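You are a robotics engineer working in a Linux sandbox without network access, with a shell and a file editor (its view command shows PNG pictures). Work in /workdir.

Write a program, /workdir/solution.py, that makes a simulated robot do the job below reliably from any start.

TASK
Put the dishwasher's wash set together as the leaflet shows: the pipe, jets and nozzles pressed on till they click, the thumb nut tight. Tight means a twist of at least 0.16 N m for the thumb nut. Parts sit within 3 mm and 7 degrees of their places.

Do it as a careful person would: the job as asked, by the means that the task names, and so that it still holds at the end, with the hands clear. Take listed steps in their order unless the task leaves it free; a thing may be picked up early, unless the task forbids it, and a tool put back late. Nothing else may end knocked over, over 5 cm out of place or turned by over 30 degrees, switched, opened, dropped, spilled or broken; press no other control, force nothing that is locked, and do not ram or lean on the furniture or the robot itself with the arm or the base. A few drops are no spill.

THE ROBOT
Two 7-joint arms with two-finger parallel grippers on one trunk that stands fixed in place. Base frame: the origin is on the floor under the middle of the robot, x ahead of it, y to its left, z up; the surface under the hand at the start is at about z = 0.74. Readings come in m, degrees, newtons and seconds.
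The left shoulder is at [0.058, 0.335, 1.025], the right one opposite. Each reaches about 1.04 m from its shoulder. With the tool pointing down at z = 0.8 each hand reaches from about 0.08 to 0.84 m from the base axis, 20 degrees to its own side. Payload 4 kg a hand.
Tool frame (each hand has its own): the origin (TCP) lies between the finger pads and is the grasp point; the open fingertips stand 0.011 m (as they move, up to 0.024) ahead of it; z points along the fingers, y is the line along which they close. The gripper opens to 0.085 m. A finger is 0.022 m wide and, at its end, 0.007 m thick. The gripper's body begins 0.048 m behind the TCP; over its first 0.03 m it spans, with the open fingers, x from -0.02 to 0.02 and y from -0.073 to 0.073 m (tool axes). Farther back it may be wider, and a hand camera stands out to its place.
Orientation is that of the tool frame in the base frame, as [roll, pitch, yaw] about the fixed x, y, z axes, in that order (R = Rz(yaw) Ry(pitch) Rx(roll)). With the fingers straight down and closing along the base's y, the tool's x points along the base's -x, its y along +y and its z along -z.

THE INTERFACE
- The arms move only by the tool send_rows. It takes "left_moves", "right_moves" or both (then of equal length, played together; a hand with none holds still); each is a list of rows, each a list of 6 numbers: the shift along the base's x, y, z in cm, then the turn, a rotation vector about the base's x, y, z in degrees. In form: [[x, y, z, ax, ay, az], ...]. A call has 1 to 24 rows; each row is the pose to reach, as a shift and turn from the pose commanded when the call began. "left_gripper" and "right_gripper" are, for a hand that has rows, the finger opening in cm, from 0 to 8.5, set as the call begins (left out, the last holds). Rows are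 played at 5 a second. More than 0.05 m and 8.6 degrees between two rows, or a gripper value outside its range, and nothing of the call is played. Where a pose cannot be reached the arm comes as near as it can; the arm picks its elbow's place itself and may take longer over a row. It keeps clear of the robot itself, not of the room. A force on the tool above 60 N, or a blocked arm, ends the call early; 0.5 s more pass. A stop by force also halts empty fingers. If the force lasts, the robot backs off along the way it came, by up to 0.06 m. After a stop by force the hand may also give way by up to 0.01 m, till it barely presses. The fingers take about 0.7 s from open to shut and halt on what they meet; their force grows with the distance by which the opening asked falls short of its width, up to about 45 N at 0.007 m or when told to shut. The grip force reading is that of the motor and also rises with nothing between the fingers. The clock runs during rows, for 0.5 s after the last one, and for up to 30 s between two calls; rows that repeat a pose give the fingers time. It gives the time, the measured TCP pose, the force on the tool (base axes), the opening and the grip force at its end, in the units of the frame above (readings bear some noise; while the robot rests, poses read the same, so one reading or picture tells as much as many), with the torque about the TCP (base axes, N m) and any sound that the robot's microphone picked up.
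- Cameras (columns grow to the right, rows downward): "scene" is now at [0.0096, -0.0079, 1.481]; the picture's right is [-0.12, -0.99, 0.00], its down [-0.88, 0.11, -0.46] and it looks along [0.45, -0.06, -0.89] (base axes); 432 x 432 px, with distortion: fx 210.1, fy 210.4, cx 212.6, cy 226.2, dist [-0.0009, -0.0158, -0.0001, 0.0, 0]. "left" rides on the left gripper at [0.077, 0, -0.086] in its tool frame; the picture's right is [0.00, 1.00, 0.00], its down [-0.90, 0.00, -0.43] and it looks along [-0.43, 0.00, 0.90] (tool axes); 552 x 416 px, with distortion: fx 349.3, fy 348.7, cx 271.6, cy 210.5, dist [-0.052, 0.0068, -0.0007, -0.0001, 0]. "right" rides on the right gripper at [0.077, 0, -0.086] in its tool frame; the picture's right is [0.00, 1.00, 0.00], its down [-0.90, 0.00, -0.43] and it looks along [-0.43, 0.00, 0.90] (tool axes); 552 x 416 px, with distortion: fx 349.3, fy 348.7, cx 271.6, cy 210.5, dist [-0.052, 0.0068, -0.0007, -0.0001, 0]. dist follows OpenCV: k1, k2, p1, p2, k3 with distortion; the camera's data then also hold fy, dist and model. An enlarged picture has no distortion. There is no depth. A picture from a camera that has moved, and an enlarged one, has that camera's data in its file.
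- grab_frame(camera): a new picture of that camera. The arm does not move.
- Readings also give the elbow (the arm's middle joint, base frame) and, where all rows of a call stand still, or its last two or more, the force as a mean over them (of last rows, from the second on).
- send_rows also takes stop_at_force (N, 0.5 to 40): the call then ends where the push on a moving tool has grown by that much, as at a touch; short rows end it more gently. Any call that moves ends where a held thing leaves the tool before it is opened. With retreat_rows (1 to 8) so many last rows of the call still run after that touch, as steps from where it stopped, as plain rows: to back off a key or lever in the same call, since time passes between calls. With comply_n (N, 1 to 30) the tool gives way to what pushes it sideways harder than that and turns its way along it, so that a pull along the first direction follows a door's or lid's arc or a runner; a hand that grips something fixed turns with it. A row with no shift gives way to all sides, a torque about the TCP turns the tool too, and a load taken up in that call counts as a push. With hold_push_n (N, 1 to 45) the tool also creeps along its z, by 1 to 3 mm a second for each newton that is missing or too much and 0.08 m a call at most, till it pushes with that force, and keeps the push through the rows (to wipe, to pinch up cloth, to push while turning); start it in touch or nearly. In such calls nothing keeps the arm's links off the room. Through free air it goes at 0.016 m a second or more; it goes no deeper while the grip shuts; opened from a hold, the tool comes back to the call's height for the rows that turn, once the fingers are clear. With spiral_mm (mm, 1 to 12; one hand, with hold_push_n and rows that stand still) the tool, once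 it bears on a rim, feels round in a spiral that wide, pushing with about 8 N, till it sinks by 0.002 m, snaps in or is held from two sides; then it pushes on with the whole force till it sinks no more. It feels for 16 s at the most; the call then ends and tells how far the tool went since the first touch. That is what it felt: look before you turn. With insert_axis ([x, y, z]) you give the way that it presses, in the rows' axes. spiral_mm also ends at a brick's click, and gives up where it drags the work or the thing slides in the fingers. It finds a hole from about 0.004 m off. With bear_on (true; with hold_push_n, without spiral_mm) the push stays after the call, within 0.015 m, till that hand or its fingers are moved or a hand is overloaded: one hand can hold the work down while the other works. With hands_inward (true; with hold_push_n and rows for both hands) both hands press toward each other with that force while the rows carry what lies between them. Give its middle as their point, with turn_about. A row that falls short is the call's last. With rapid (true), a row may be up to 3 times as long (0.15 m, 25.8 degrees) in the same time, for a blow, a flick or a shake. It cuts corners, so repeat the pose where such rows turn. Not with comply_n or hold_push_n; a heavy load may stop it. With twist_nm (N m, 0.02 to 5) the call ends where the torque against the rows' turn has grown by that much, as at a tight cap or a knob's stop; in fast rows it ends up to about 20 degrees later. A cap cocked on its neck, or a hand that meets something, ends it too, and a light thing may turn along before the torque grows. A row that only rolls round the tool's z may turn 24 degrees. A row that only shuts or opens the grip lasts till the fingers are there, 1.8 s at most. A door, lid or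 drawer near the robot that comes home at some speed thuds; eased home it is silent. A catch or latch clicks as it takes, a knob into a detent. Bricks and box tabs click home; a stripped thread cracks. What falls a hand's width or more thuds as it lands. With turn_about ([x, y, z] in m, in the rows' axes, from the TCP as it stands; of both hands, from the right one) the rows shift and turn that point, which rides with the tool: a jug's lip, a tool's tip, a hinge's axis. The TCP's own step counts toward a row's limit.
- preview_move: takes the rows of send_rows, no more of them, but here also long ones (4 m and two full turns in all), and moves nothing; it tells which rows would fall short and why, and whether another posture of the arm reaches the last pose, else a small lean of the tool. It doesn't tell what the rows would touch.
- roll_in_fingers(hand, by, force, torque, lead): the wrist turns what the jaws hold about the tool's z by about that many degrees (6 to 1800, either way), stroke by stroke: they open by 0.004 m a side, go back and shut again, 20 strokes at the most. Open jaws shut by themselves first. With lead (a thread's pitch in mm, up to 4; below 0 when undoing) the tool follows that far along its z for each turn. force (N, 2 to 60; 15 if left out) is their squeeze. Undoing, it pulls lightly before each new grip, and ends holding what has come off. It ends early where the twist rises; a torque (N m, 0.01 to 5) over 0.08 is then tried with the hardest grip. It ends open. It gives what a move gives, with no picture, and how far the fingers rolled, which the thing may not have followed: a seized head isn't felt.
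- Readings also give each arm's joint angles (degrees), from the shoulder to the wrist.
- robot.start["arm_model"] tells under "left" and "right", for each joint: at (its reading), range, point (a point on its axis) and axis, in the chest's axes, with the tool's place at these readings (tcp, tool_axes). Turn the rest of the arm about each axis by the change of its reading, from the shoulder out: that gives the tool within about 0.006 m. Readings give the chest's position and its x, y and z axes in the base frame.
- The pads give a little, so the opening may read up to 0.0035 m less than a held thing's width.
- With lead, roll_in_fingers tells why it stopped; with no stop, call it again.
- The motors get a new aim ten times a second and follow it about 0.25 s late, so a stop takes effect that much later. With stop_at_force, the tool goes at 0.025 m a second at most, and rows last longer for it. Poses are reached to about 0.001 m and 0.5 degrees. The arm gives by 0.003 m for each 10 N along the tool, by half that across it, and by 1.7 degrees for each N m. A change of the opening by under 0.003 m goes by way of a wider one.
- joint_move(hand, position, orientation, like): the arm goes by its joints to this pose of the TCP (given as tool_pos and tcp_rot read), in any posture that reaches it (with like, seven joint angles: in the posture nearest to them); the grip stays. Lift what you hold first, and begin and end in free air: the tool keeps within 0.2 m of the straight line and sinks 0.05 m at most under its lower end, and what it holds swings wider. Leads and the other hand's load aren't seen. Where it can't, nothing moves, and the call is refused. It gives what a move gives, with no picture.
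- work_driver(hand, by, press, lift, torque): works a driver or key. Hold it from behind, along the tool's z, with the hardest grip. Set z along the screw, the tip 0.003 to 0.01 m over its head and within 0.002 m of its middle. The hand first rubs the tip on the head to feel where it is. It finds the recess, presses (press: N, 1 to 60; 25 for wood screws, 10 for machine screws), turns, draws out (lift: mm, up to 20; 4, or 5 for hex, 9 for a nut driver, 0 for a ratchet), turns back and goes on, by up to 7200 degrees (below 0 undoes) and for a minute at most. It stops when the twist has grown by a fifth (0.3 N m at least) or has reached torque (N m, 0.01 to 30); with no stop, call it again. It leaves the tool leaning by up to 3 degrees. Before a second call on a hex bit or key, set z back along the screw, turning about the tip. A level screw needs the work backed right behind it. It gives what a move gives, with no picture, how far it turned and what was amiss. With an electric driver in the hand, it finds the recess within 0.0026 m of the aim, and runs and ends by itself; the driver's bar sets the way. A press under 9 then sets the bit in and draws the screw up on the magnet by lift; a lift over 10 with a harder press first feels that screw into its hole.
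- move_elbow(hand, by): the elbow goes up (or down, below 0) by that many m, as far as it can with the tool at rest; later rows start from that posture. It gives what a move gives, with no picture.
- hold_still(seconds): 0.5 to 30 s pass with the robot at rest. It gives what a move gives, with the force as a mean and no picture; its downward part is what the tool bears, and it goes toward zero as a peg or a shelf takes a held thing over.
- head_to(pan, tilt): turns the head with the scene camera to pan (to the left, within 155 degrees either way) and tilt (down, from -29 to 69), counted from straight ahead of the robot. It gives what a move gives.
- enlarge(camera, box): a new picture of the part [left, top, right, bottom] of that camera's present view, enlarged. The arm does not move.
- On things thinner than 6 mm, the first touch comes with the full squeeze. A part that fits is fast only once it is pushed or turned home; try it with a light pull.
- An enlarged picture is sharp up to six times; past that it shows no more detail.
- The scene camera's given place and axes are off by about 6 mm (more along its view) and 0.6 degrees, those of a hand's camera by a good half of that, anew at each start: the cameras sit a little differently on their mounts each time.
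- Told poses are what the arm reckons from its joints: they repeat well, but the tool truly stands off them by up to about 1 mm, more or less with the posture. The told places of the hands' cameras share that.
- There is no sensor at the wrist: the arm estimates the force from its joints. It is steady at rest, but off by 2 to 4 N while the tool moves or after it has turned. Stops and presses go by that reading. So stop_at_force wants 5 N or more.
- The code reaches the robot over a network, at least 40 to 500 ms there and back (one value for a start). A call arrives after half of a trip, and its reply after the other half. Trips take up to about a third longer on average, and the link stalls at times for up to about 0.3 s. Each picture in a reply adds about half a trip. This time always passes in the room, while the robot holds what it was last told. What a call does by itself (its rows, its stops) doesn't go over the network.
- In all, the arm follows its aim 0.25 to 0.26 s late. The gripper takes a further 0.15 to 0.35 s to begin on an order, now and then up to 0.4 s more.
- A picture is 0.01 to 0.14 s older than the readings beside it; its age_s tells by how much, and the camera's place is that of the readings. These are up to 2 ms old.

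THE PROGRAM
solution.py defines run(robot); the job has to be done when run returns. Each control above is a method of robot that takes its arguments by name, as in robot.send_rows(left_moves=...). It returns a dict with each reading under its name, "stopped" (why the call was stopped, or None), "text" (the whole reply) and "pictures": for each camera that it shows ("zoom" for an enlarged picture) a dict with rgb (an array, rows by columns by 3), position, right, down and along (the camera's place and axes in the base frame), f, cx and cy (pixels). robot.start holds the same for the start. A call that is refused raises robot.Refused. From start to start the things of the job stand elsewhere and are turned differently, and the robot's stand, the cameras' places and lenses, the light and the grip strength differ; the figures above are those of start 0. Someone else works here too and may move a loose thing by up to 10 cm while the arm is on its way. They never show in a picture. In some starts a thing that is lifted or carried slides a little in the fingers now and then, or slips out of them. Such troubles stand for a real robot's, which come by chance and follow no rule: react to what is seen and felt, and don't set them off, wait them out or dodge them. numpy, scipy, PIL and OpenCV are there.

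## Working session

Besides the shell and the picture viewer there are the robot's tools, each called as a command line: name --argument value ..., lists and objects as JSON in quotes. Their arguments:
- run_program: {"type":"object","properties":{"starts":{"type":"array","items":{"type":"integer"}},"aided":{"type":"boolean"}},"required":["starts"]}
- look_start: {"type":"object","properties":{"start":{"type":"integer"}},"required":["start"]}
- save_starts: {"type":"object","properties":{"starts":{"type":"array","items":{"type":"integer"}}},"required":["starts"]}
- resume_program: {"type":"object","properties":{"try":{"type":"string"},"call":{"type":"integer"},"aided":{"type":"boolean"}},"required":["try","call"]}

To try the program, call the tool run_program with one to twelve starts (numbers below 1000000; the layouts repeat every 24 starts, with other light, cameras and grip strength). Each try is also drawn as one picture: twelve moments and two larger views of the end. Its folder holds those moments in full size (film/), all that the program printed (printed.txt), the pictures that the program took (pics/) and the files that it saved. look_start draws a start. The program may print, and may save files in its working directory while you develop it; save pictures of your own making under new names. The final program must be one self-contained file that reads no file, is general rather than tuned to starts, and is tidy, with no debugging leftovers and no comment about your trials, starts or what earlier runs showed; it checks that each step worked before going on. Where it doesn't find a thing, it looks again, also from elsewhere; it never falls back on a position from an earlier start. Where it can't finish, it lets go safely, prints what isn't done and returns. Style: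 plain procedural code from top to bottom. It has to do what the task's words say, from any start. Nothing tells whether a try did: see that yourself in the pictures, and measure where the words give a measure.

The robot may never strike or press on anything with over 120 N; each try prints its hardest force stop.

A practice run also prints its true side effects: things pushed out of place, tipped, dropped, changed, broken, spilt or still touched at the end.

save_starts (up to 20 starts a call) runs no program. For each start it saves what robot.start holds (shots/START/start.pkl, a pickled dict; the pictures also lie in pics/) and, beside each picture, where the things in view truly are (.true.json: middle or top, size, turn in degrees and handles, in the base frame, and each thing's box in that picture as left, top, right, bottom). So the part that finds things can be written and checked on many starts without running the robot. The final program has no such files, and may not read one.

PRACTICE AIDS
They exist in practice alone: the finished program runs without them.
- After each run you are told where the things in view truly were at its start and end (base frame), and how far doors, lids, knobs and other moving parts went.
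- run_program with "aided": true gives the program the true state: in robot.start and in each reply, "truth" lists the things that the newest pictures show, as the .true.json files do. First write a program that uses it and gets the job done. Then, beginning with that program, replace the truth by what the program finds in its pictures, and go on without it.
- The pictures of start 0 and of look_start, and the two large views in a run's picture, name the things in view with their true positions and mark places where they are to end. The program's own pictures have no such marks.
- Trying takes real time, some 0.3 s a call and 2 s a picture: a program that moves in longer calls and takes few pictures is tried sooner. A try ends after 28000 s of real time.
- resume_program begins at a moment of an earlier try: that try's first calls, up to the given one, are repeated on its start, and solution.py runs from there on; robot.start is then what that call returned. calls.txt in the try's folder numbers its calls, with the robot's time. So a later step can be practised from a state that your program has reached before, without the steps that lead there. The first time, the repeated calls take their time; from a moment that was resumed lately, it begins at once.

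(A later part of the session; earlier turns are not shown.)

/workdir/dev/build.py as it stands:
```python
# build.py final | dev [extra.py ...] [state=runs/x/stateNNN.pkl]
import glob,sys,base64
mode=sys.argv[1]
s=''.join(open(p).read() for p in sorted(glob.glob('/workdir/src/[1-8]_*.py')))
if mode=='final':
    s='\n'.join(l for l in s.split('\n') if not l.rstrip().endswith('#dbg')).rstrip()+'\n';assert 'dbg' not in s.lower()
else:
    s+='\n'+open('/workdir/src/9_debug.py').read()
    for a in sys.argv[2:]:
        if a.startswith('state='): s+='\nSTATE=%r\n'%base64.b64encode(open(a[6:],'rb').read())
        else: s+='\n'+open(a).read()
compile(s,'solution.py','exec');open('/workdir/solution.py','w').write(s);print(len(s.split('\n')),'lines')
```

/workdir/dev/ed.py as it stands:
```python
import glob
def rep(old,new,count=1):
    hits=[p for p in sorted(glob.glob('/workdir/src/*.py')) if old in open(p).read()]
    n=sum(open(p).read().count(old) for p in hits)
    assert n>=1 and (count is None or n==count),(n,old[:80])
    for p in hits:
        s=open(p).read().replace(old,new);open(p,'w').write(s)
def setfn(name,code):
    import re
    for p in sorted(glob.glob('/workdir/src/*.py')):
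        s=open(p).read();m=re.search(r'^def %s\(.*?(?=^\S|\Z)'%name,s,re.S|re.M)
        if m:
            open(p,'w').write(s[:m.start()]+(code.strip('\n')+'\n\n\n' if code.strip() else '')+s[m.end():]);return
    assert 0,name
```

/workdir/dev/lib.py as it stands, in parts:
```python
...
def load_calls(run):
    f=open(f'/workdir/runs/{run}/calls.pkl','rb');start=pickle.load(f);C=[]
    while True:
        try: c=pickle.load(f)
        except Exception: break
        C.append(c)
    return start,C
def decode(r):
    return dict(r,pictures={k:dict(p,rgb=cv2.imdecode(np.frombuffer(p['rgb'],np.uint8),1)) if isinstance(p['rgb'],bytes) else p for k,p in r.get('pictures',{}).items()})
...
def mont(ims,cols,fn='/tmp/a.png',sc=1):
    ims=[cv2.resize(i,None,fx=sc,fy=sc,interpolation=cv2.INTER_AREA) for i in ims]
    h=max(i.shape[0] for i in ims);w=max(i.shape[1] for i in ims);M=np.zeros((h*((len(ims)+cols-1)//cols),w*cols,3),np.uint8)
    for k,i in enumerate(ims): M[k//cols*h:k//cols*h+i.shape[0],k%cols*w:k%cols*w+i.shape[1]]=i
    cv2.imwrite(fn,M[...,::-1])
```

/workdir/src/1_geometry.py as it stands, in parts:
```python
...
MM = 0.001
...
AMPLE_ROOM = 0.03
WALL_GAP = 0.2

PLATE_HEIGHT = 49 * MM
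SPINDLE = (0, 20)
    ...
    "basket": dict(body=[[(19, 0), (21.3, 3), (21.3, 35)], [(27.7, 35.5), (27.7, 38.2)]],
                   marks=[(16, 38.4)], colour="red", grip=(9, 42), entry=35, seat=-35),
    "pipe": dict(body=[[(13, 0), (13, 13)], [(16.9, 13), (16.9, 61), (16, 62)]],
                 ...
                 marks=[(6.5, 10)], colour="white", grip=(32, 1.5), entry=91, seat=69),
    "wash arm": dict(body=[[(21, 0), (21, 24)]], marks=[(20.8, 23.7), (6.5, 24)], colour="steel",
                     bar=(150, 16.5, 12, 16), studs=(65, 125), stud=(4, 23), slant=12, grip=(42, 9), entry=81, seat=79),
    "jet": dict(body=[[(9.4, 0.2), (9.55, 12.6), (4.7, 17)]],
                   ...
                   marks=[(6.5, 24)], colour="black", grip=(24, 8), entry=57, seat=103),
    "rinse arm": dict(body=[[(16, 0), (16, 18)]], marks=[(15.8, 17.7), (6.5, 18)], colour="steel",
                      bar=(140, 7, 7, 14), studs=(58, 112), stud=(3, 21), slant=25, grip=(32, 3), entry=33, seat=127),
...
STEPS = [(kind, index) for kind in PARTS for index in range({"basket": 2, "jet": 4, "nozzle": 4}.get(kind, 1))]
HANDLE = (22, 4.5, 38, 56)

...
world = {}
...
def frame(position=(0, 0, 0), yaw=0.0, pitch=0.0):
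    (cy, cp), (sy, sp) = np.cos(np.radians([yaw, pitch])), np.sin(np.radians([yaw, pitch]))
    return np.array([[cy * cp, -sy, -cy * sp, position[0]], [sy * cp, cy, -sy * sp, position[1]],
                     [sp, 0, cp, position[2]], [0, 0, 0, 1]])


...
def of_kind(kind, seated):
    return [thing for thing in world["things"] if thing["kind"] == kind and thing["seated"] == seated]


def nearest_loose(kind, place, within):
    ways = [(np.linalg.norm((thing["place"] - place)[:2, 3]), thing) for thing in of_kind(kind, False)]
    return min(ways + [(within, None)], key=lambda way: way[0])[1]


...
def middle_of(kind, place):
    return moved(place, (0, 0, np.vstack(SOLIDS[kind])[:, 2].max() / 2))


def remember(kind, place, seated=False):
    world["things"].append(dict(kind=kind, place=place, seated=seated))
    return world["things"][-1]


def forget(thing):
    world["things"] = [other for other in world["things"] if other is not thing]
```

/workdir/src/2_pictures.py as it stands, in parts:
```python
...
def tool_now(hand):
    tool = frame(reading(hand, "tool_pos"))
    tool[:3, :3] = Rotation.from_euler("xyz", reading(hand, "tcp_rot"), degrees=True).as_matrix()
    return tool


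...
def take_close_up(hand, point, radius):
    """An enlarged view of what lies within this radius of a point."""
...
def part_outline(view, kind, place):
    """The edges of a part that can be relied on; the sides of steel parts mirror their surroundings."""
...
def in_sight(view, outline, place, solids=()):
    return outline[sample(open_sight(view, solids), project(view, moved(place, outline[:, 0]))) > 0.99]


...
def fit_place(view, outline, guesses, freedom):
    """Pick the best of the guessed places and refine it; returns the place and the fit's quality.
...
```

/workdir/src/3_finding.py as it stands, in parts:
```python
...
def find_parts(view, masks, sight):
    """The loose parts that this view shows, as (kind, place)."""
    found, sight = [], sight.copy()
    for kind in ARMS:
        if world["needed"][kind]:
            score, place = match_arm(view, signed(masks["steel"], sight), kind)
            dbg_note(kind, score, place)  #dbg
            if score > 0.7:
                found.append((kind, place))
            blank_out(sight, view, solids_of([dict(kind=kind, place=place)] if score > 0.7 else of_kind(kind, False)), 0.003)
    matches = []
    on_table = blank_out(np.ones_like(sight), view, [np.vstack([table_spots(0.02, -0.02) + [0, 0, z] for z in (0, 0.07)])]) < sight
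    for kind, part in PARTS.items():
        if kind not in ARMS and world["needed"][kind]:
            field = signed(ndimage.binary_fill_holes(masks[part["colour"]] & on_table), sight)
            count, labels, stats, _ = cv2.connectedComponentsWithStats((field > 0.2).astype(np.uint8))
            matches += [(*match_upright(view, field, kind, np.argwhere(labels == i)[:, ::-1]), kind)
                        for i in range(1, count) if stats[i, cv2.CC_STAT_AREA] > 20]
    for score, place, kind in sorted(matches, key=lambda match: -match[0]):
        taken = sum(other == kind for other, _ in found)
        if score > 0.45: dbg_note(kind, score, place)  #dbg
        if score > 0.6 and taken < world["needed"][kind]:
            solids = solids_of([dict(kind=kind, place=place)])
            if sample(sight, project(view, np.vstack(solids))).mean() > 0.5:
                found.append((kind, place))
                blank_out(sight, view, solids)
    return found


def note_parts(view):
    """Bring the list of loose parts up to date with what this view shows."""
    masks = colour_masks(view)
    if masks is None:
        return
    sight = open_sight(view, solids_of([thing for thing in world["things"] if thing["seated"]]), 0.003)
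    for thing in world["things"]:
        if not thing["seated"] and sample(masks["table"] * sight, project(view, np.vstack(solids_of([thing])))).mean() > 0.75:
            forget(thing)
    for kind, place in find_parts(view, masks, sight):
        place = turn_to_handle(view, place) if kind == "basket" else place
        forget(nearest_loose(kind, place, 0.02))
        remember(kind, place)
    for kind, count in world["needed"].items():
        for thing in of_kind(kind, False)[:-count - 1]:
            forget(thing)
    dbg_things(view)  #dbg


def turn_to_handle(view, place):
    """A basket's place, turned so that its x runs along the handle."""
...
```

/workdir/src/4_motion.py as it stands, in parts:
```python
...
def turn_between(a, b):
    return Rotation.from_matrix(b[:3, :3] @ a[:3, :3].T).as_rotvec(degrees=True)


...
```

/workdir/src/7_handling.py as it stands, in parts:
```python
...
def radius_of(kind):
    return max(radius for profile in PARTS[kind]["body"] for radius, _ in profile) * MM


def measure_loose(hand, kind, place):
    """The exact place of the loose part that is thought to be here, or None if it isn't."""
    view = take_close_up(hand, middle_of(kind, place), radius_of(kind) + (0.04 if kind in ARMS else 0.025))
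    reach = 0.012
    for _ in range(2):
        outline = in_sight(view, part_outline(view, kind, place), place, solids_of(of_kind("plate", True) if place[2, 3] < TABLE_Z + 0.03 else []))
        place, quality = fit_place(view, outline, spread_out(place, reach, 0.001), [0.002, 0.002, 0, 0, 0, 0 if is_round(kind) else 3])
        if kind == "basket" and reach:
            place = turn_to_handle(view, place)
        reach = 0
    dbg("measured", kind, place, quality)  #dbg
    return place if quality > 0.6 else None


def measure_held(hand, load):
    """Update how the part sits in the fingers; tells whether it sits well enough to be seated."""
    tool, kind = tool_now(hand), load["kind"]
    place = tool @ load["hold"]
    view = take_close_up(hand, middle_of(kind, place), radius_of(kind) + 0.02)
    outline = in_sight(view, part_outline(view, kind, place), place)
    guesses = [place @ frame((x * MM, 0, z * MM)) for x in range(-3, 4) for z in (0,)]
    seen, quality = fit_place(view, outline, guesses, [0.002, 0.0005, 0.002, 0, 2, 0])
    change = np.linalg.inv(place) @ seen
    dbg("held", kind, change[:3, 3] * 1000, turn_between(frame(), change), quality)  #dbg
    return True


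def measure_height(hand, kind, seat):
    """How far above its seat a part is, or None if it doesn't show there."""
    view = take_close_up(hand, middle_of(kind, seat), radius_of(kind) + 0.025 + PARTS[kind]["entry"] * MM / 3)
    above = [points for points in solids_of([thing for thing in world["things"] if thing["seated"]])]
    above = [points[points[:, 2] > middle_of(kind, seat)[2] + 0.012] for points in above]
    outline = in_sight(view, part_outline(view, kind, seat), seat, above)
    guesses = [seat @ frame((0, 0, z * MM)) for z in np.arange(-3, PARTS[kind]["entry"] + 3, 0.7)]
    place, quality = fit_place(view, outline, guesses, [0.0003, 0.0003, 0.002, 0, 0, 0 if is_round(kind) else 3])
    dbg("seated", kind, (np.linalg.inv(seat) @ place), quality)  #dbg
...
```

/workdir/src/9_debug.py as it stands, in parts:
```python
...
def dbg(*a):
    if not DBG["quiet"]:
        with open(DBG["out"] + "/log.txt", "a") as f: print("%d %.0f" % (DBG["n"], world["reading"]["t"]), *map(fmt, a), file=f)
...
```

```bash
cd /workdir && ls runs/010_start2 | head -80; cat runs/010_start2/log.txt | cut -c1-220; ls runs/007_start0 runs/007_start0/pics | head -40; ls runs
```

```text
calls.pkl
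calls.txt
d013_001_find_plate.jpg
d013_002_find_leaflet.jpg
d021_003_calibrate.jpg
d021_004_calibrate.jpg
d021_005_calibrate.jpg
d021_006_calibrate.jpg
d021_007_calibrate.jpg
d021_008_calibrate.jpg
d021_009_calibrate.jpg
d021_010_calibrate.jpg
d030_011_calibrate.jpg
d030_012_calibrate.jpg
d030_013_calibrate.jpg
d030_014_calibrate.jpg
d030_015_calibrate.jpg
d030_016_calibrate.jpg
d030_017_calibrate.jpg
d030_018_calibrate.jpg
d030_019_correct_head_camera.jpg
d030_020_find_leaflet.jpg
d030_021_things.jpg
d030_022_things.jpg
d030_023_things.jpg
d030_024_things.jpg
d030_025_things.jpg
d030_026_things.jpg
d030_027_things.jpg
d030_028_things.jpg
d030_029_things.jpg
d032_030_things.jpg
d033_031_measure_loose.jpg
d033_032_measure_loose.jpg
d039_033_measure_held.jpg
d040_034_measure_plate.jpg
d044_035_measure_height.jpg
d047_036_things.jpg
d048_037_measure_loose.jpg
d048_038_measure_loose.jpg
d053_039_measure_held.jpg
d054_040_measure_plate.jpg
d058_041_measure_height.jpg
d061_042_things.jpg
d062_043_measure_loose.jpg
d062_044_measure_loose.jpg
d067_045_measure_held.jpg
d068_046_measure_plate.jpg
d072_047_measure_height.jpg
d075_048_things.jpg
d076_049_measure_loose.jpg
d076_050_measure_loose.jpg
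d081_051_measure_held.jpg
d082_052_measure_plate.jpg
d086_053_measure_height.jpg
d088_054_things.jpg
d089_055_measure_loose.jpg
d089_056_measure_loose.jpg
d091_057_things.jpg
d092_058_measure_loose.jpg
d092_059_measure_loose.jpg
d102_060_things.jpg
d104_061_things.jpg
d105_062_measure_loose.jpg
d105_063_measure_loose.jpg
d115_064_things.jpg
film
film.png
log.txt
pics
printed.txt
solution.py
state030.pkl
state044.pkl
state058.pkl
state072.pkl
state086.pkl
state115.pkl
2 0    > head_to {'pan': 1.420061388752978, 'tilt': 54} [425.9 -172.7 1078.2 y-180 t0] F (0 0 0) T (0 0 0) gap 85.3
2 2 route left 14 cost 14.3 room 30 strain 0.542 to [398.7 479.3 1030.0 y-77 t0]
3 6 route right 13 cost 13.3 room 30 strain 0.547 to [404.5 -464.9 1030.0 y79 t0]
13 10 plate score 0.95
13 10 leaflet score 1
13 10 view left 0.99 [468.4 -60.9 1023.1 y-159 t5]
13 10 route left 14 cost 14.3 room 30 strain 0.108 to [468.4 -60.9 1023.1 y-159 t5]
15 21 view left 0.989 [470.2 157.6 1001.1 y-94 t30]
15 21 route left 9 cost 9.33 room 30 strain 0 to [470.2 157.6 1001.1 y-94 t30]
17 24 view left 0.996 [427.8 -58.1 1019.5 y-4 t15]
17 24 route left 12 cost 12.3 room 30 strain 0 to [427.8 -58.1 1019.5 y-4 t15]
19 29 view left 0.949 [462.8 58.9 1023.1 y101 t5]
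19 29 route left 14 cost 14.3 room 30 strain 0.815 to [462.8 58.9 1023.1 y101 t5]
21 34 calibrated left 4 q 0.987 <459.9 -4.2 789.7 y-87.2 t0.0> (-1.32 1.58 -4.61) (-0.0674 0.0225 -0.198 0.0359 0.0808 -0.0741) [np.float64(0.99), np.float64(0.99), np.float64(0.98), np.float64(1.0)]
21 34 route left 9 cost 9.33 room 30 strain 0.815 to [418.3 419.1 1030.0 y113 t0]
22 38 view right 0.984 [468.4 -60.9 1023.1 y149 t5]
22 38 route right 10 cost 10.3 room 30 strain 0.106 to [468.4 -60.9 1023.1 y149 t5]
24 42 view right 0.989 [487.1 -37.0 1001.1 y104 t30]
24 42 route right 7 cost 7.33 room 30 strain 0 to [487.1 -37.0 1001.1 y104 t30]
26 45 view right 0.996 [428.0 -56.5 1019.5 y-6 t15]
26 45 route right 15 cost 15.3 room 30 strain 0 to [428.0 -56.5 1019.5 y-6 t15]
28 50 view right 0.955 [462.8 58.9 1023.1 y-91 t5]
28 50 route right 11 cost 11.3 room 30 strain 0.706 to [462.8 58.9 1023.1 y-91 t5]
30 55 calibrated right 4 q 0.997 <459.7 -3.5 789.8 y-87.1 t0.0> (0.377 3.59 6.7) (0.191 -0.0639 0.316 -0.0142 -0.00335 -0.0229) [np.float64(0.91), np.float64(0.97), np.float64(0.98), np.float64(1.0)]
30 55 head 0.995 (-1.96 1.56 -12.7) (-0.931 0.282 -0.297)
30 55 leaflet score 1
30 55 seen scene wash arm 0.98 (488 294); rinse arm 0.98 (523 -270); ring 0.95 (412 381); jet 0.94 (341 210); jet 0.90 (475 521); jet 0.90 (511 231); nozzle 0.90 (363 -316); nozzle 0.88 (383 -430); nozzle 0.88 (548 -431)
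30 55 seen left wash arm 0.43 (523 -258); rinse arm 0.91 (527 -270); jet 0.90 (608 91); jet 0.88 (511 230); nut 0.64 (696 -297); nozzle 0.50 (700 -292)
30 55 seen left wash arm 0.31 (452 286); rinse arm 0.07 (623 -134); jet 0.94 (607 92); jet 0.93 (511 230)
30 55 seen left wash arm 0.35 (519 -258); rinse arm 0.75 (523 -270); jet 0.92 (607 92); jet 0.86 (340 210); nozzle 0.57 (363 -315)
30 55 seen left wash arm 0.20 (475 -270); rinse arm 0.35 (511 -258); jet 0.93 (608 91)
30 55 seen right wash arm 0.46 (531 -274); rinse arm 0.84 (523 -266); jet 0.92 (607 92); nut 0.85 (698 -297); basket 0.82 (654 -131); nozzle 0.79 (363 -315); nozzle 0.53 (694 -304); pipe 0.46 (647 -122)
30 55 seen right wash arm 0.08 (708 250); rinse arm 0.11 (708 262); jet 0.93 (608 92); jet 0.91 (510 231); spacer 0.76 (689 244)
30 55 seen right wash arm 0.33 (527 -258); rinse arm 0.69 (519 -270); jet 0.92 (606 92); nozzle 0.63 (363 -316)
30 55 seen right wash arm 0.94 (488 290); rinse arm 0.17 (412 362); jet 0.93 (607 92); jet 0.90 (511 231); jet 0.89 (341 210); ring 0.88 (413 380)
30 55 ===== ('basket', 0)
30 55 plan right  1.09 0.009 [651.9 -129.5 807.4 y-44 t0] [414.1 104.3 821.4 y93 t0] 0
30 55 route right 10 cost 10.3 room 30 strain 0.707 to [651.9 -129.5 877.4 y-44 t0]
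32 64 seen right wash arm 0.15 (611 -278); rinse arm 0.24 (639 -274); basket 0.97 (653 -130)
33 64 measured basket <652.4 -129.8 740.8 y136.5 t0.0> 0.741
34 64    >  {'stop_at_force': 12} [651.7 -129.4 877.7 y-44 t0] F (-5.1 -2.7 -1) T (0.36 -0.71 0.16) gap 49.3
35 72 gripped (-0.0233 -0.261 0.114) 8.1 (-0.8 -0.2 -0.5)
36 73 route right 25 cost 25.3 room 24.9 strain 0 to [414.1 104.5 881.5 y93 t0]
39 82 held basket (-0.745 0.00206 -0.629) (-2.89e-19 0.113 -2.79e-16) 0.683
40 82 plate 82 <0.1 0.1 -0.5 y0.0 t0.0> 0.988
41 82    >  {'stop_at_force': 12} [414.1 104.5 880.9 y93 t0] F (0.7 1 0) T (-0.19 0.22 -0.14) gap 8.1
41 86 pushed (-0.00643 0.0024 -0.000256) drop 0 False
44 89 seated basket <-0.5 -0.1 1.4 y-0.4 t0.0> 0.757
44 89 ===== ('basket', 1)
44 89 plan left  1.19 0.009 [627.8 432.4 807.4 y-16 t0] [425.4 -115.4 821.4 y-87 t0] 0
44 89 route right 17 cost 17.3 room 30 strain 0.107 to [404.1 -465.7 1030.0 y8 t0]
45 95 route left 17 cost 17.3 room 30 strain 0.106 to [627.8 432.4 877.4 y-16 t0]
47 100 seen left wash arm 0.49 (492 290); rinse arm 0.18 (516 326); basket 0.95 (631 434); jet 0.86 (476 521); pipe 0.45 (637 442)
48 100 measured basket <631.1 433.4 740.8 y161.9 t0.0> 0.708
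49 100    >  {'stop_at_force': 12} [627.9 432.8 877.4 y-16 t-0] F (1.1 0.7 0.1) T (0.3 0.46 -0.24) gap 49.3
50 107 gripped (-0.184 -0.394 0.614) 8.1 (0.2 1 1.1)
51 109 route left 18 cost 18.3 room 24.9 strain 0 to [425.4 -116.0 881.9 y-87 t-0]
53 115 held basket (-0.57 0.0893 -0.363) (3.79e-18 0.179 1.19e-16) 0.683
54 115 plate 83 <0.3 0.1 -0.5 y-0.0 t0.0> 1
55 115    >  {'stop_at_force': 12} [425.7 -116.3 881.5 y-87 t0] F (0.5 -0.2 0.4) T (-0.26 -0.1 0.32) gap 8.1
55 119 pushed (-0.321 0.155 -0.0113) drop 0 False
58 122 seated basket <-0.3 -0.5 0.4 y0.3 t0.0> 0.708
58 122 ===== ('pipe', 0)
58 122 plan right  0.772 0.034 [426.0 -498.8 798.1 y0 t0] [401.8 -6.4 848.6 y48 t0] 0
58 122 route left 17 cost 17.3 room 30 strain 0.107 to [398.3 480.4 1030.0 y-16 t0]
59 128 route right 4 cost 4.33 room 30 strain 0.107 to [426.0 -498.8 868.1 y0 t0]
61 130 seen right wash arm 0.21 (406 -494); rinse arm 0.25 (398 -490); pipe 0.76 (428 -498); spacer 0.72 (403 -498); nozzle 0.69 (384 -429); ring 0.46 (398 -491); nozzle 0.46 (364 -317)
62 130 measured pipe <425.5 -498.0 740.8 y0.0 t0.0> 0.792
63 130    >  {'stop_at_force': 12} [426.0 -498.9 868.4 y0 t-0] F (0.6 -0.3 -1.2) T (-0.04 0.06 0.06) gap 74.1
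64 138 gripped (0.427 -0.359 0.31) 32.5 (1.3 -0.9 0.5)
65 139 route right 14 cost 14.3 room 17.1 strain 0 to [402.1 -6.1 883.9 y48 t0]
67 144 held pipe (3.09 0.0998 -0.387) (3.69e-17 -1.04 5.95e-15) 0.165
68 144 plate 24 <0.1 -0.3 0.1 y0.0 t0.0> 1
69 144    >  {'stop_at_force': 12} [402.3 -6.2 884.2 y48 t0] F (-1.8 1.1 -0.7) T (-0.29 -0.34 0) gap 32.5 heard: snap stopped in row 2 (right hand): the force on the tool changed by as much as was asked; the commanded po
69 147 pushed (0.433 0.127 17.6) drop 0 True
72 150 seated pipe <-0.3 0.4 -0.4 y0.0 t0.0> 0.833
72 150 ===== ('ring', 0)
72 150 plan left  1.68 0.032 [412.8 379.8 765.8 y-45 t0] [479.7 -2.4 883.8 y-87 t0] 0.024
72 150 route right 12 cost 12.3 room 28.8 strain 0.107 to [404.1 -465.7 1030.0 y-23 t0]
73 157 route left 5 cost 5.33 room 30 strain 0.106 to [412.8 379.8 835.8 y-45 t0]
75 160 seen left wash arm 0.35 (332 278); rinse arm 0.23 (412 378); ring 0.99 (413 380); jet 0.90 (478 520)
76 160 measured ring <413.7 379.8 740.8 y0.0 t0.0> 0.844
77 160    >  {'stop_at_force': 12} [412.3 379.7 835.3 y-45 t-0] F (0.5 -1.1 0.2) T (0.26 0.05 -0.19) gap 72.5
78 167 gripped (0.0693 -0.271 -0.298) 29.5 (-0.5 -0.4 -0.4)
79 169 route left 13 cost 13.3 room 24.9 strain 0.0787 to [479.9 -3.4 999.4 y-87 t-0]
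81 173 held ring (-0.586 -0.068 -1.75) (-1.23e-17 1.61 -1.18e-16) 0.73
82 173 plate 64 <0.0 0.3 -0.1 y-0.1 t0.0> 1
83 173    >  {'stop_at_force': 12} [480.5 -3.7 999.4 y-87 t-0] F (-1.5 0.6 -1.6) T (-0.21 -0.22 0.07) gap 29.5
83 178 pushed (0.402 0.00408 23.8) drop 24 False
86 182 seated ring <-0.0 0.2 0.3 y-0.0 t0.0> 0.912
86 182 ===== ('wash arm', 0)
86 182 plan left  1.81 0.042 [487.7 290.0 771.3 y6 t0] [479.7 -2.4 900.1 y-87 t0] 0.008
86 182 route left 16 cost 16.3 room 30 strain 0 to [487.7 290.0 841.3 y6 t0]
88 187 seen left wash arm 0.74 (468 290); rinse arm 0.11 (488 270); jet 0.95 (511 231); jet 0.51 (340 210)
89 187 measured wash arm <488.8 293.0 740.0 y6.0 t0.0> 0.565
89 187 plan left  1.38 0.042 [467.7 290.1 771.3 y6 t0] [479.7 -2.4 900.1 y-87 t0] 0.008
89 187 route left 1 cost 1.33 room 30 strain 0 to [467.7 290.1 841.3 y6 t0]
91 191 seen left wash arm 0.70 (440 286); rinse arm 0.14 (396 298); jet 0.95 (511 230); jet 0.82 (342 210)
92 191 measured wash arm <475.3 290.7 740.0 y6.6 t0.0> 0.237
92 191 route left 6 cost 6.33 room 30 strain 0.107 to [418.3 419.1 1030.0 y2 t0]
102 195 seen scene wash arm 0.97 (487 291); rinse arm 0.99 (525 -269); jet 0.93 (341 211); jet 0.91 (511 231); jet 0.90 (475 521); nozzle 0.88 (384 -429); nozzle 0.88 (363 -315); nut 0.86 (697 -297); nozzle 0.86 (548 -43
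102 195 plan left  1.96 0.042 [487.2 290.7 771.3 y6 t0] [479.7 -2.4 900.1 y-87 t0] 0.008
102 195 route left 6 cost 6.33 room 30 strain 0.105 to [487.2 290.7 841.3 y6 t0]
104 204 seen left wash arm 0.74 (475 291); rinse arm 0.14 (391 266); jet 0.95 (511 231); jet 0.50 (341 210)
105 204 measured wash arm <488.7 292.8 740.0 y6.7 t0.0> 0.559
105 204 route left 7 cost 7.33 room 30 strain 0.107 to [402.3 470.6 1030.0 y10 t0]
115 209 seen scene wash arm 0.98 (487 291); rinse arm 0.99 (525 -269); jet 0.93 (341 210); jet 0.91 (511 232); jet 0.90 (475 521); nozzle 0.89 (363 -316); nozzle 0.87 (548 -432); nozzle 0.87 (384 -429); jet 0.86 (607 93)
115 209 ===== end
runs/007_start0:
calls.txt
film
film.png
log.pkl
pics
printed.txt
solution.py

runs/007_start0/pics:
191_zoom.json
191_zoom.png
193_zoom.json
193_zoom.png
208_zoom.json
208_zoom.png
210_zoom.json
210_zoom.png
225_zoom.json
225_zoom.png
242_zoom.json
242_zoom.png
246_right.json
246_right.png
258_zoom.json
258_zoom.png
260_zoom.json
260_zoom.png
274_zoom.json
274_zoom.png
276_zoom.json
276_zoom.png
290_zoom.json
290_zoom.png
292_zoom.json
292_zoom.png
307_zoom.json
307_zoom.png
309_zoom.json
309_zoom.png
001_start0
003_start0
004_start0
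005_start0
006_start0
007_start0
008_start0
008_start1
008_start10
008_start11
008_start3
008_start4
008_start6
008_start8
009_start8
010_start2
```

View /workdir/start0/pics/000_scene.png

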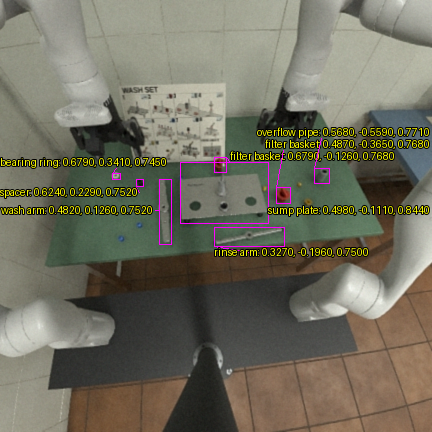

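```bash
cd /workdir && cat dev/mont.py dev/lm.py; R=runs/010_start2; python dev/mont.py /tmp/a.png 3 1 $R/d033_032* $R/d039* $R/d044* $R/d062_044* $R/d067* $R/d072* $R/d076_050* $R/d081* $R/d089_056*
```

```text
import sys
from PIL import Image, ImageDraw
# usage: mont.py out cols scale files...
out=sys.argv[1];cols=int(sys.argv[2]);sc=float(sys.argv[3]);fs=sys.argv[4:]
ims=[Image.open(f).convert('RGB') for f in fs]
ims=[i.resize((int(i.width*sc),int(i.height*sc)),Image.LANCZOS) for i in ims]
w=max(i.width for i in ims);h=max(i.height for i in ims)
rows=(len(ims)+cols-1)//cols
M=Image.new('RGB',(w*cols,h*rows))
d=ImageDraw.Draw(M)
for k,i in enumerate(ims):
    M.paste(i,(k%cols*w,k//cols*h))
    p=fs[k].split('/')
    d.text((k%cols*w+2,k//cols*h+2),(p[-3][-10:] if len(p)>2 else '')+' '+p[-1],fill=(255,255,0))
M.save(out)
from vis0 import *
import sys
L=pickle.load(open(sys.argv[1]+'/log.pkl','rb'));cols=int(sys.argv[2]);sc=float(sys.argv[3])
I=[int(a) for a in sys.argv[4:]] or range(len(L))
ims=[]
for i in I:
    im=cv2.resize(L[i]['pic']['rgb'],None,fx=sc,fy=sc,interpolation=cv2.INTER_AREA);cv2.putText(im,'%d %s'%(i,L[i]['tag']),(3,14),0,.45,(255,255,0),1);ims.append(im)
mont(ims,cols,'/tmp/a.png')
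```

View /tmp/a.png

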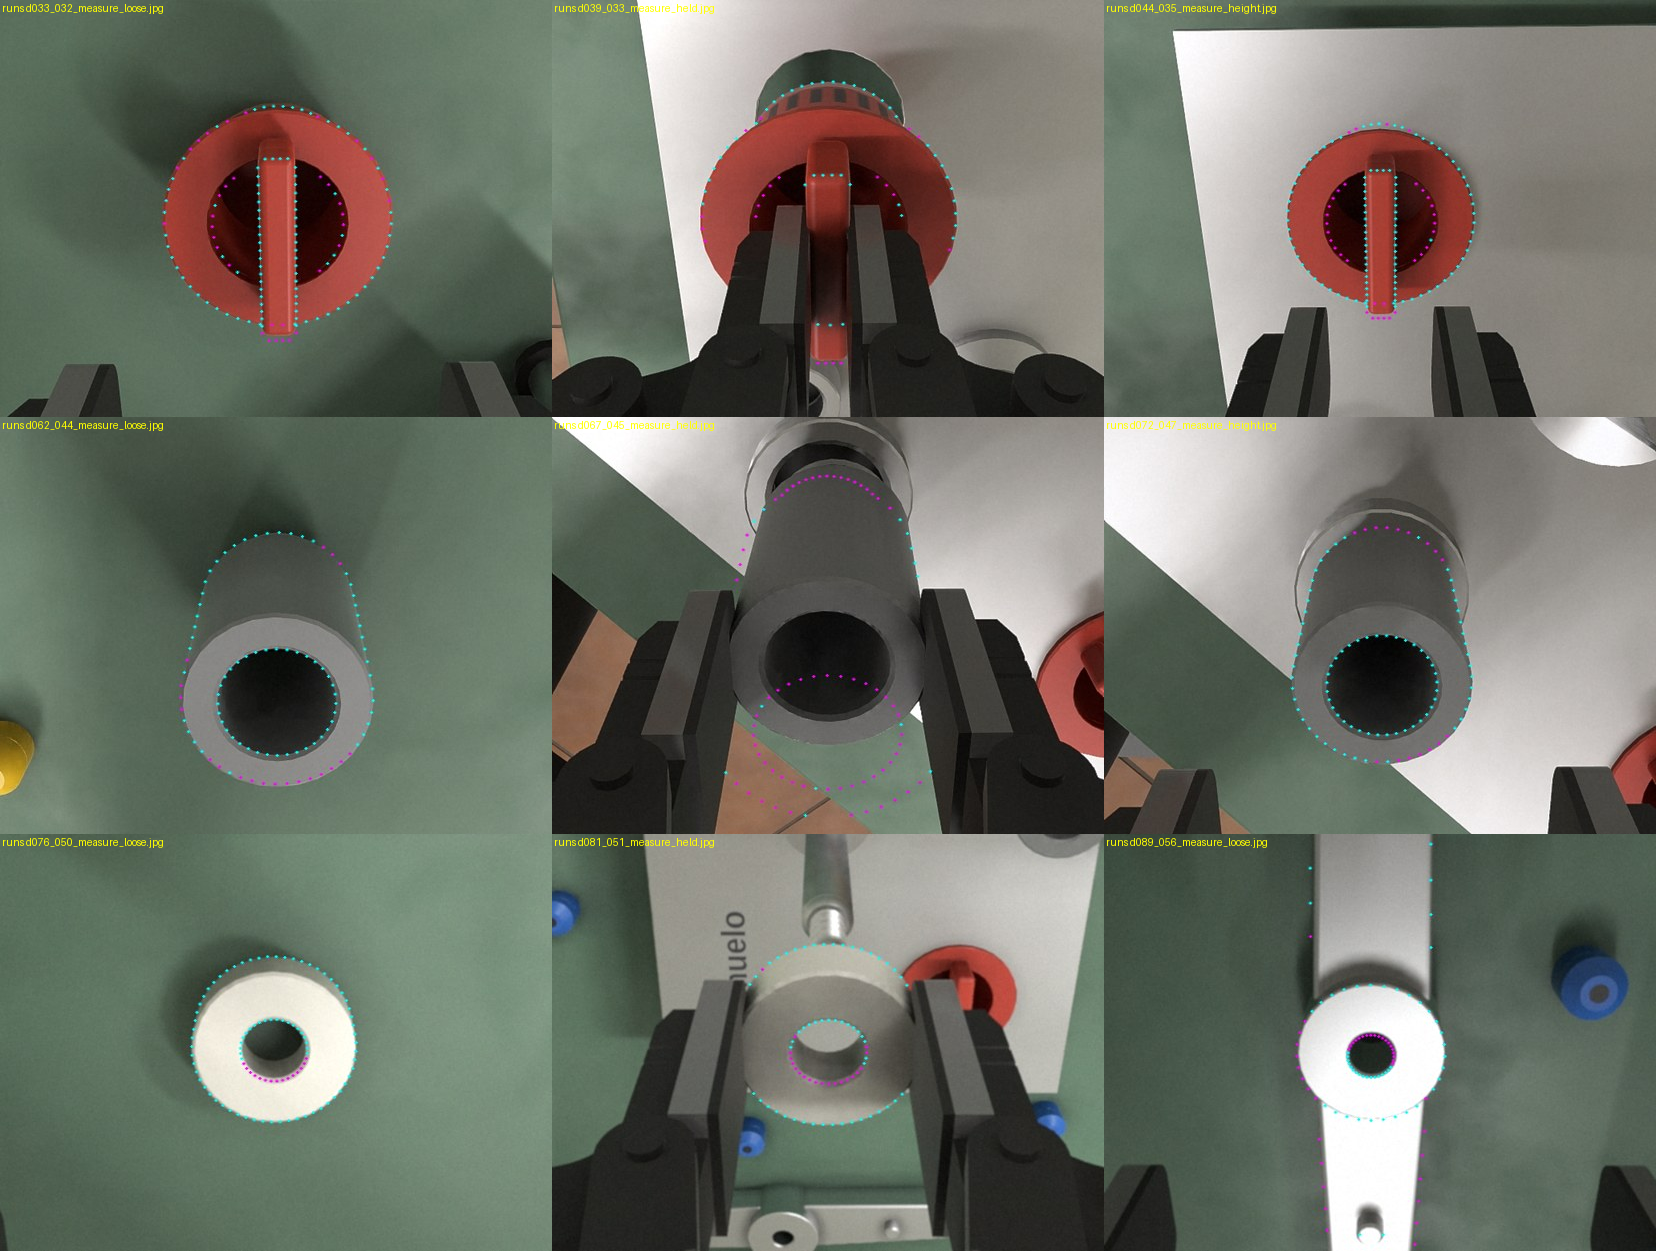

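```bash
cd /workdir && sed -n 1,60p dev/vis0.py | cut -c1-200; python - <<'E'
import pickle
for r in ['004_start0','005_start0','007_start0']:
    L=pickle.load(open(f'/workdir/runs/{r}/log.pkl','rb'))
    print(r,[(i,l['tag']) for i,l in enumerate(L)], L[0].keys())
E
```

```text
import numpy as np, cv2, pickle
from scipy.spatial.transform import Rotation as Rot
from scipy.optimize import least_squares
from scipy import ndimage as ndi
def camR(pic):
    M=np.c_[pic['right'],pic['down'],pic['along']];u,_,v=np.linalg.svd(M);return u@v
def adj(pic,d):
    c=dict(pic);R=camR(pic);c['position']=pic['position']+R@d[:3];R=R@Rot.from_rotvec(d[3:]).as_matrix()
    c['right'],c['down'],c['along']=R.T;return c
def proj(pic,P):
    d=(np.atleast_2d(P)-pic['position'])@np.c_[pic['right'],pic['down'],pic['along']]
    x=d[:,0]/d[:,2];y=d[:,1]/d[:,2]
    k=pic.get('dist',np.zeros(5));r2=x*x+y*y;s=1+k[0]*r2+k[1]*r2*r2
    xd=x*s+2*k[2]*x*y+k[3]*(r2+2*x*x);yd=y*s+k[2]*(r2+2*y*y)+2*k[3]*x*y
    return np.c_[pic['cx']+pic['f']*xd,pic['cy']+pic.get('fy',pic['f'])*yd]
def ray(pic,uv):
    K=np.array([[pic['f'],0,pic['cx']],[0,pic.get('fy',pic['f']),pic['cy']],[0,0,1]])
    n=cv2.undistortPoints(np.array(uv,float).reshape(-1,1,2),K,np.array(pic.get('dist',np.zeros(5)),float))[:,0]
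    return np.c_[n,np.ones(len(n))]@camR(pic).T
def onz(pic,uv,z):
    d=ray(pic,uv);return pic['position']+d*((z-pic['position'][2])/d[:,2])[:,None]
def tri(obs):
    A=0;b=0
    for pic,uv in obs:
        d=ray(pic,uv)[0];d/=np.linalg.norm(d);M=np.eye(3)-np.outer(d,d);A=A+M;b=b+M@pic['position']
    return np.linalg.solve(A,b)
def circ(c,r,n=40,a0=0,a1=2*np.pi):
    a=np.linspace(a0,a1,n,endpoint=False);return np.array(c)+r*np.c_[np.cos(a),np.sin(a),0*a],np.c_[-np.sin(a),np.cos(a),0*a]
def line(a,b,n=30):
    a=np.array(a,float);b=np.array(b,float);t=np.linspace(.04,.96,n)[:,None];return a+t*(b-a),np.tile((b-a)/np.linalg.norm(b-a),(n,1))
def cat(L): return np.vstack([l[0] for l in L]),np.vstack([l[1] for l in L])
def search(pic,P,T,w):
    im=cv2.GaussianBlur(pic['rgb'].astype(np.float32),(0,0),0.7)
    uv=proj(pic,P);t=proj(pic,P+1e-4*T)-uv;t/=np.linalg.norm(t,axis=1)[:,None];n=np.c_[t[:,1],-t[:,0]]
    s=np.arange(-w-1,w+1.01,.25)
    g=0
    for o in (-1.5,0,1.5):
        q=(uv[:,None]+s[None,:,None]*n[:,None]+o*t[:,None]).astype(np.float32)
        g=g+np.stack([ndi.map_coordinates(im[...,c],[q[...,1],q[...,0]],order=1,mode='nearest') for c in range(3)],-1)/3
    G=np.linalg.norm(ndi.gaussian_filter1d(g,2.5,axis=1,order=1),axis=2)*4
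    i=np.argmax(G[:,4:-4],1)+4;k=np.arange(len(P));a,b,c=G[k,i-1],G[k,i],G[k,i+1]
    off=s[i]+.25*np.clip(.5*(a-c)/(a-2*b+c-1e-9),-1,1)
    H,W=im.shape[:2]
    ok=(b>=a)&(b>=c)&(b>3)&(uv[:,0]>w+2)&(uv[:,1]>w+2)&(uv[:,0]<W-w-3)&(uv[:,1]<H-w-3)
    return uv+off[:,None]*n,n,ok
def draw(pic,P,sc=2,col=(255,0,255),im=None):
    if im is None: im=cv2.resize(pic['rgb'],None,fx=sc,fy=sc,interpolation=cv2.INTER_CUBIC)
    for u,v in proj(pic,P):
        if abs(u)<1e4 and abs(v)<1e4: cv2.circle(im,(int(((u+.5)*sc-.5)*16),int(((v+.5)*sc-.5)*16)),16,col,-1,cv2.LINE_AA,4)
    return im
def mont(ims,cols,fn):
    h=max(i.shape[0] for i in ims);w=max(i.shape[1] for i in ims);M=np.zeros((h*((len(ims)+cols-1)//cols),w*cols,3),np.uint8)
    for k,i in enumerate(ims): M[k//cols*h:k//cols*h+i.shape[0],k%cols*w:k%cols*w+i.shape[1]]=i
    cv2.imwrite(fn,M[...,::-1])
np.set_printoptions(precision=4,suppress=True,linewidth=200)
_a=np.radians(25.5)
MR=np.c_[[0,1,0],[-np.cos(_a),0,-np.sin(_a)],[-np.sin(_a),0,np.cos(_a)]];MP=np.array([.077,0,-.086])
def fromtool(l,E=np.zeros(3)):
    c=dict(l['pic']);p,R=l['pose'];R=Rot.from_rotvec(E).as_matrix()@R;c['position']=p+R@MP;c['right'],c['down'],c['along']=(R@MR).T;return c
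def fromcam(l,E=np.zeros(3)):
004_start0 [(0, 'basket_full'), (1, 'basket_top'), (2, 'basket_side'), (3, 'pipe_full'), (4, 'pipe_top'), (5, 'pipe_side'), (6, 'nut_full'), (7, 'nut_top'), (8, 'nut_side'), (9, 'nozzle_full'), (10, 'nozzle_top'), (11, 'nozzle_side'), (12, 'rinse_full'), (13, 'rinse_top'), (14, 'rinse_side'), (15, 'rinse_sidefull'), (16, 'rinse_above'), (17, 'jet_full'), (18, 'jet_top'), (19, 'jet_side'), (20, 'ring_full'), (21, 'ring_top'), (22, 'ring_side'), (23, 'spacer_full'), (24, 'spacer_top'), (25, 'spacer_side'), (26, 'wash_full'), (27, 'wash_top'), (28, 'wash_side'), (29, 'wash_sidefull'), (30, 'wash_above'), (31, 'cal'), (32, 'cal'), (33, 'cal'), (34, 'cal'), (35, 'sc'), (36, 'gripper')] dict_keys(['tag', 'hand', 'pic', 'pose', 'truth', 'gap', 'q'])
005_start0 [(0, 'held'), (1, 'over'), (2, 'placed'), (3, 'held'), (4, 'over'), (5, 'placed'), (6, 'held'), (7, 'over'), (8, 'placed'), (9, 'held'), (10, 'over'), (11, 'placed'), (12, 'arm'), (13, 'held'), (14, 'over'), (15, 'pushed'), (16, 'placed'), (17, 'arm'), (18, 'sc')] dict_keys(['tag', 'hand', 'pic', 'pose', 'truth', 'gap', 'q'])
007_start0 [(0, 'over'), (1, 'pushed'), (2, 'over'), (3, 'pushed'), (4, 'over'), (5, 'over'), (6, 'arm'), (7, 'over'), (8, 'pushed'), (9, 'over'), (10, 'pushed'), (11, 'over'), (12, 'pushed'), (13, 'over'), (14, 'pushed'), (15, 'over'), (16, 'nut'), (17, 'nut'), (18, 'nut'), (19, 'nut'), (20, 'arm'), (21, 'sc')] dict_keys(['tag', 'hand', 'pic', 'pose', 'truth', 'gap', 'q'])
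```

```bash
cd /workdir && cat > /tmp/t.py <<'E'
exec(open('/workdir/dev/lib.py').read())
start,C=load_calls('010_start2')
ims=[]
for i in (88,89,91,92):
    r=decode(C[i-1][2]); ims+= [p['rgb'] for p in r['pictures'].values()]
mont(ims,2,sc=1.4)
E
python /tmp/t.py
```

```text
(no output)
```

View /tmp/a.png

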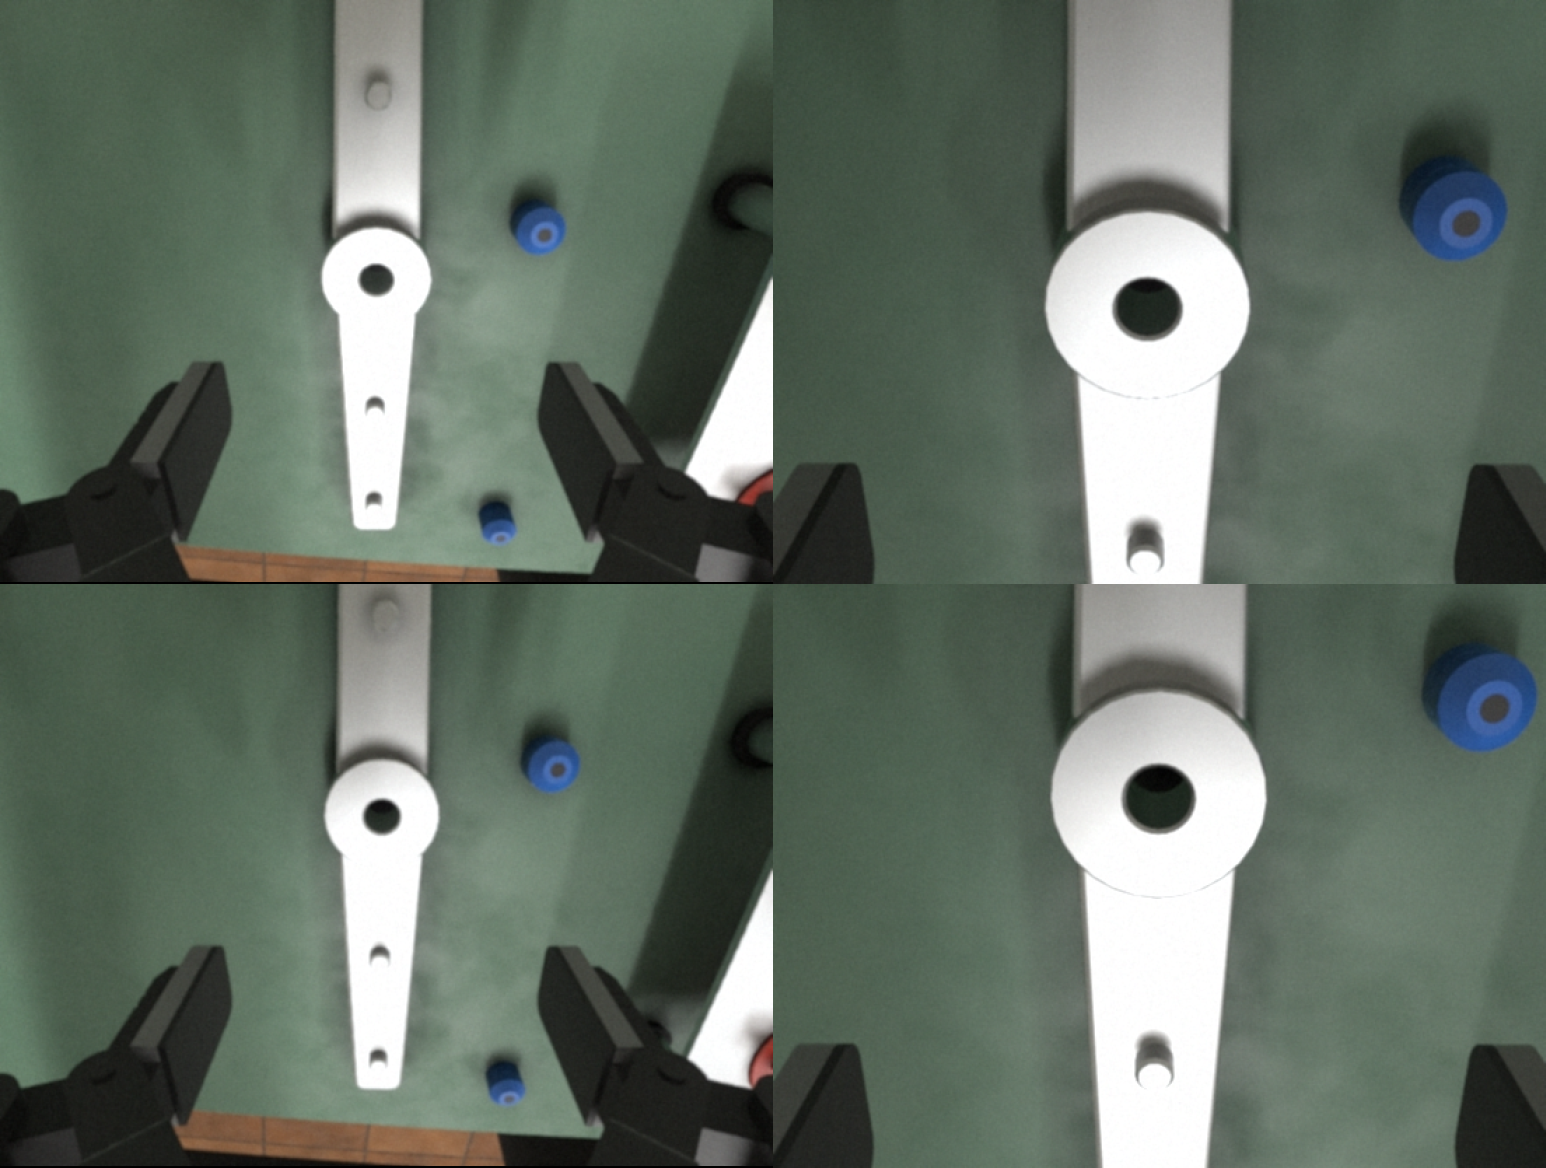

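```bash
cd /workdir && cat > /tmp/e.py <<'E'
import sys;sys.path.insert(0,'/workdir/dev')
from ed import *
rep("marks=[(16, 38.4)]","marks=[(17, 38.4)]")
rep("HANDLE = (22, 4.5, 38, 56)","HANDLE = (21, 4.5, 38, 56)")
rep("marks=[(20.8, 23.7), (6.5, 24)]","marks=[(20.8, 23.7), (7.1, 24)]")
rep("marks=[(15.8, 17.7), (6.5, 18)]","marks=[(15.8, 17.7), (7.1, 18)]")
rep("bar=(150, 16.5, 12, 16)","bar=(150, 16, 10.7, 16)")
rep('''def remember(kind, place, seated=False):
    world["things"].append(dict(kind=kind, place=place, seated=seated))''','''def remember(kind, place, seated=False, score=SURE):
    world["things"].append(dict(kind=kind, place=place, seated=seated, score=min(score, SURE)))''')
rep("WALL_GAP = 0.2\n","WALL_GAP = 0.2\nSURE = 0.85\n")
rep('''    """The loose parts that this view shows, as (kind, place)."""''','''    """The loose parts that this view shows, as (kind, place, score)."""''')
rep('''                found.append((kind, place))
            blank''','''                found.append((kind, place, score))
            blank''')
rep("taken = sum(other == kind for other, _ in found)","taken = sum(other[0] == kind for other in found)")
rep('''                found.append((kind, place))
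                blank''','''                found.append((kind, place, score))
                blank''')
rep('''    for kind, place in find_parts(view, masks, sight):
        place = turn_to_handle(view, place) if kind == "basket" else place
        forget(nearest_loose(kind, place, 0.02))
        remember(kind, place)
    for kind, count in world["needed"].items():
        for thing in of_kind(kind, False)[:-count - 1]:
            forget(thing)
''','''    for kind, place, score in find_parts(view, masks, sight):
        known = nearest_loose(kind, place, 2 * radius_of(kind))
        if known is None or score >= known["score"]:
            forget(known)
            remember(kind, turn_to_handle(view, place) if kind == "basket" else place, score=score)
    for kind, count in world["needed"].items():
        for thing in sorted(of_kind(kind, False)[::-1], key=lambda thing: -thing["score"])[count:]:
            if count < 2 or thing["score"] < SURE:
                forget(thing)
''')
rep("return place if quality > 0.6 else None","return place if quality > 0.45 else None")
setfn("measure_held",'''
def measure_held(hand, load):
    """Update how the part sits in the fingers; tells whether it sits well enough to be seated."""
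    tool, kind = tool_now(hand), load["kind"]
    place = tool @ load["hold"]
    view = take_close_up(hand, middle_of(kind, place), radius_of(kind) + 0.02)
    outline = in_sight(view, part_outline(view, kind, place), place)
    seen, quality = fit_place(view, outline, [place], [0.001, 0.0005, 0.001, 0, 1, 0])
    change = np.linalg.inv(place) @ seen
    dbg("held", kind, change[:3, 3] * 1000, turn_between(frame(), change), quality)  #dbg
    if quality < 0.5:
        guesses = [place @ frame((x * MM, 0, z * MM)) for x in range(-3, 4) for z in range(-25, 4)]
        seen, quality = fit_place(view, outline, guesses, [0.002, 0.0005, 0.002, 0, 2, 0])
        outline = in_sight(view, part_outline(view, kind, seen), seen)
        seen, quality = fit_place(view, outline, [seen], [0.002, 0.0005, 0.002, 0, 2, 0])
        change = np.linalg.inv(place) @ seen
        dbg("SLID", kind, change[:3, 3] * 1000, turn_between(frame(), change), quality)  #dbg
        if quality > 0.5:
            load["hold"] = np.linalg.inv(tool) @ seen
    return True
''')
E
python /tmp/e.py && python dev/build.py dev
```

```text
1439 lines
```

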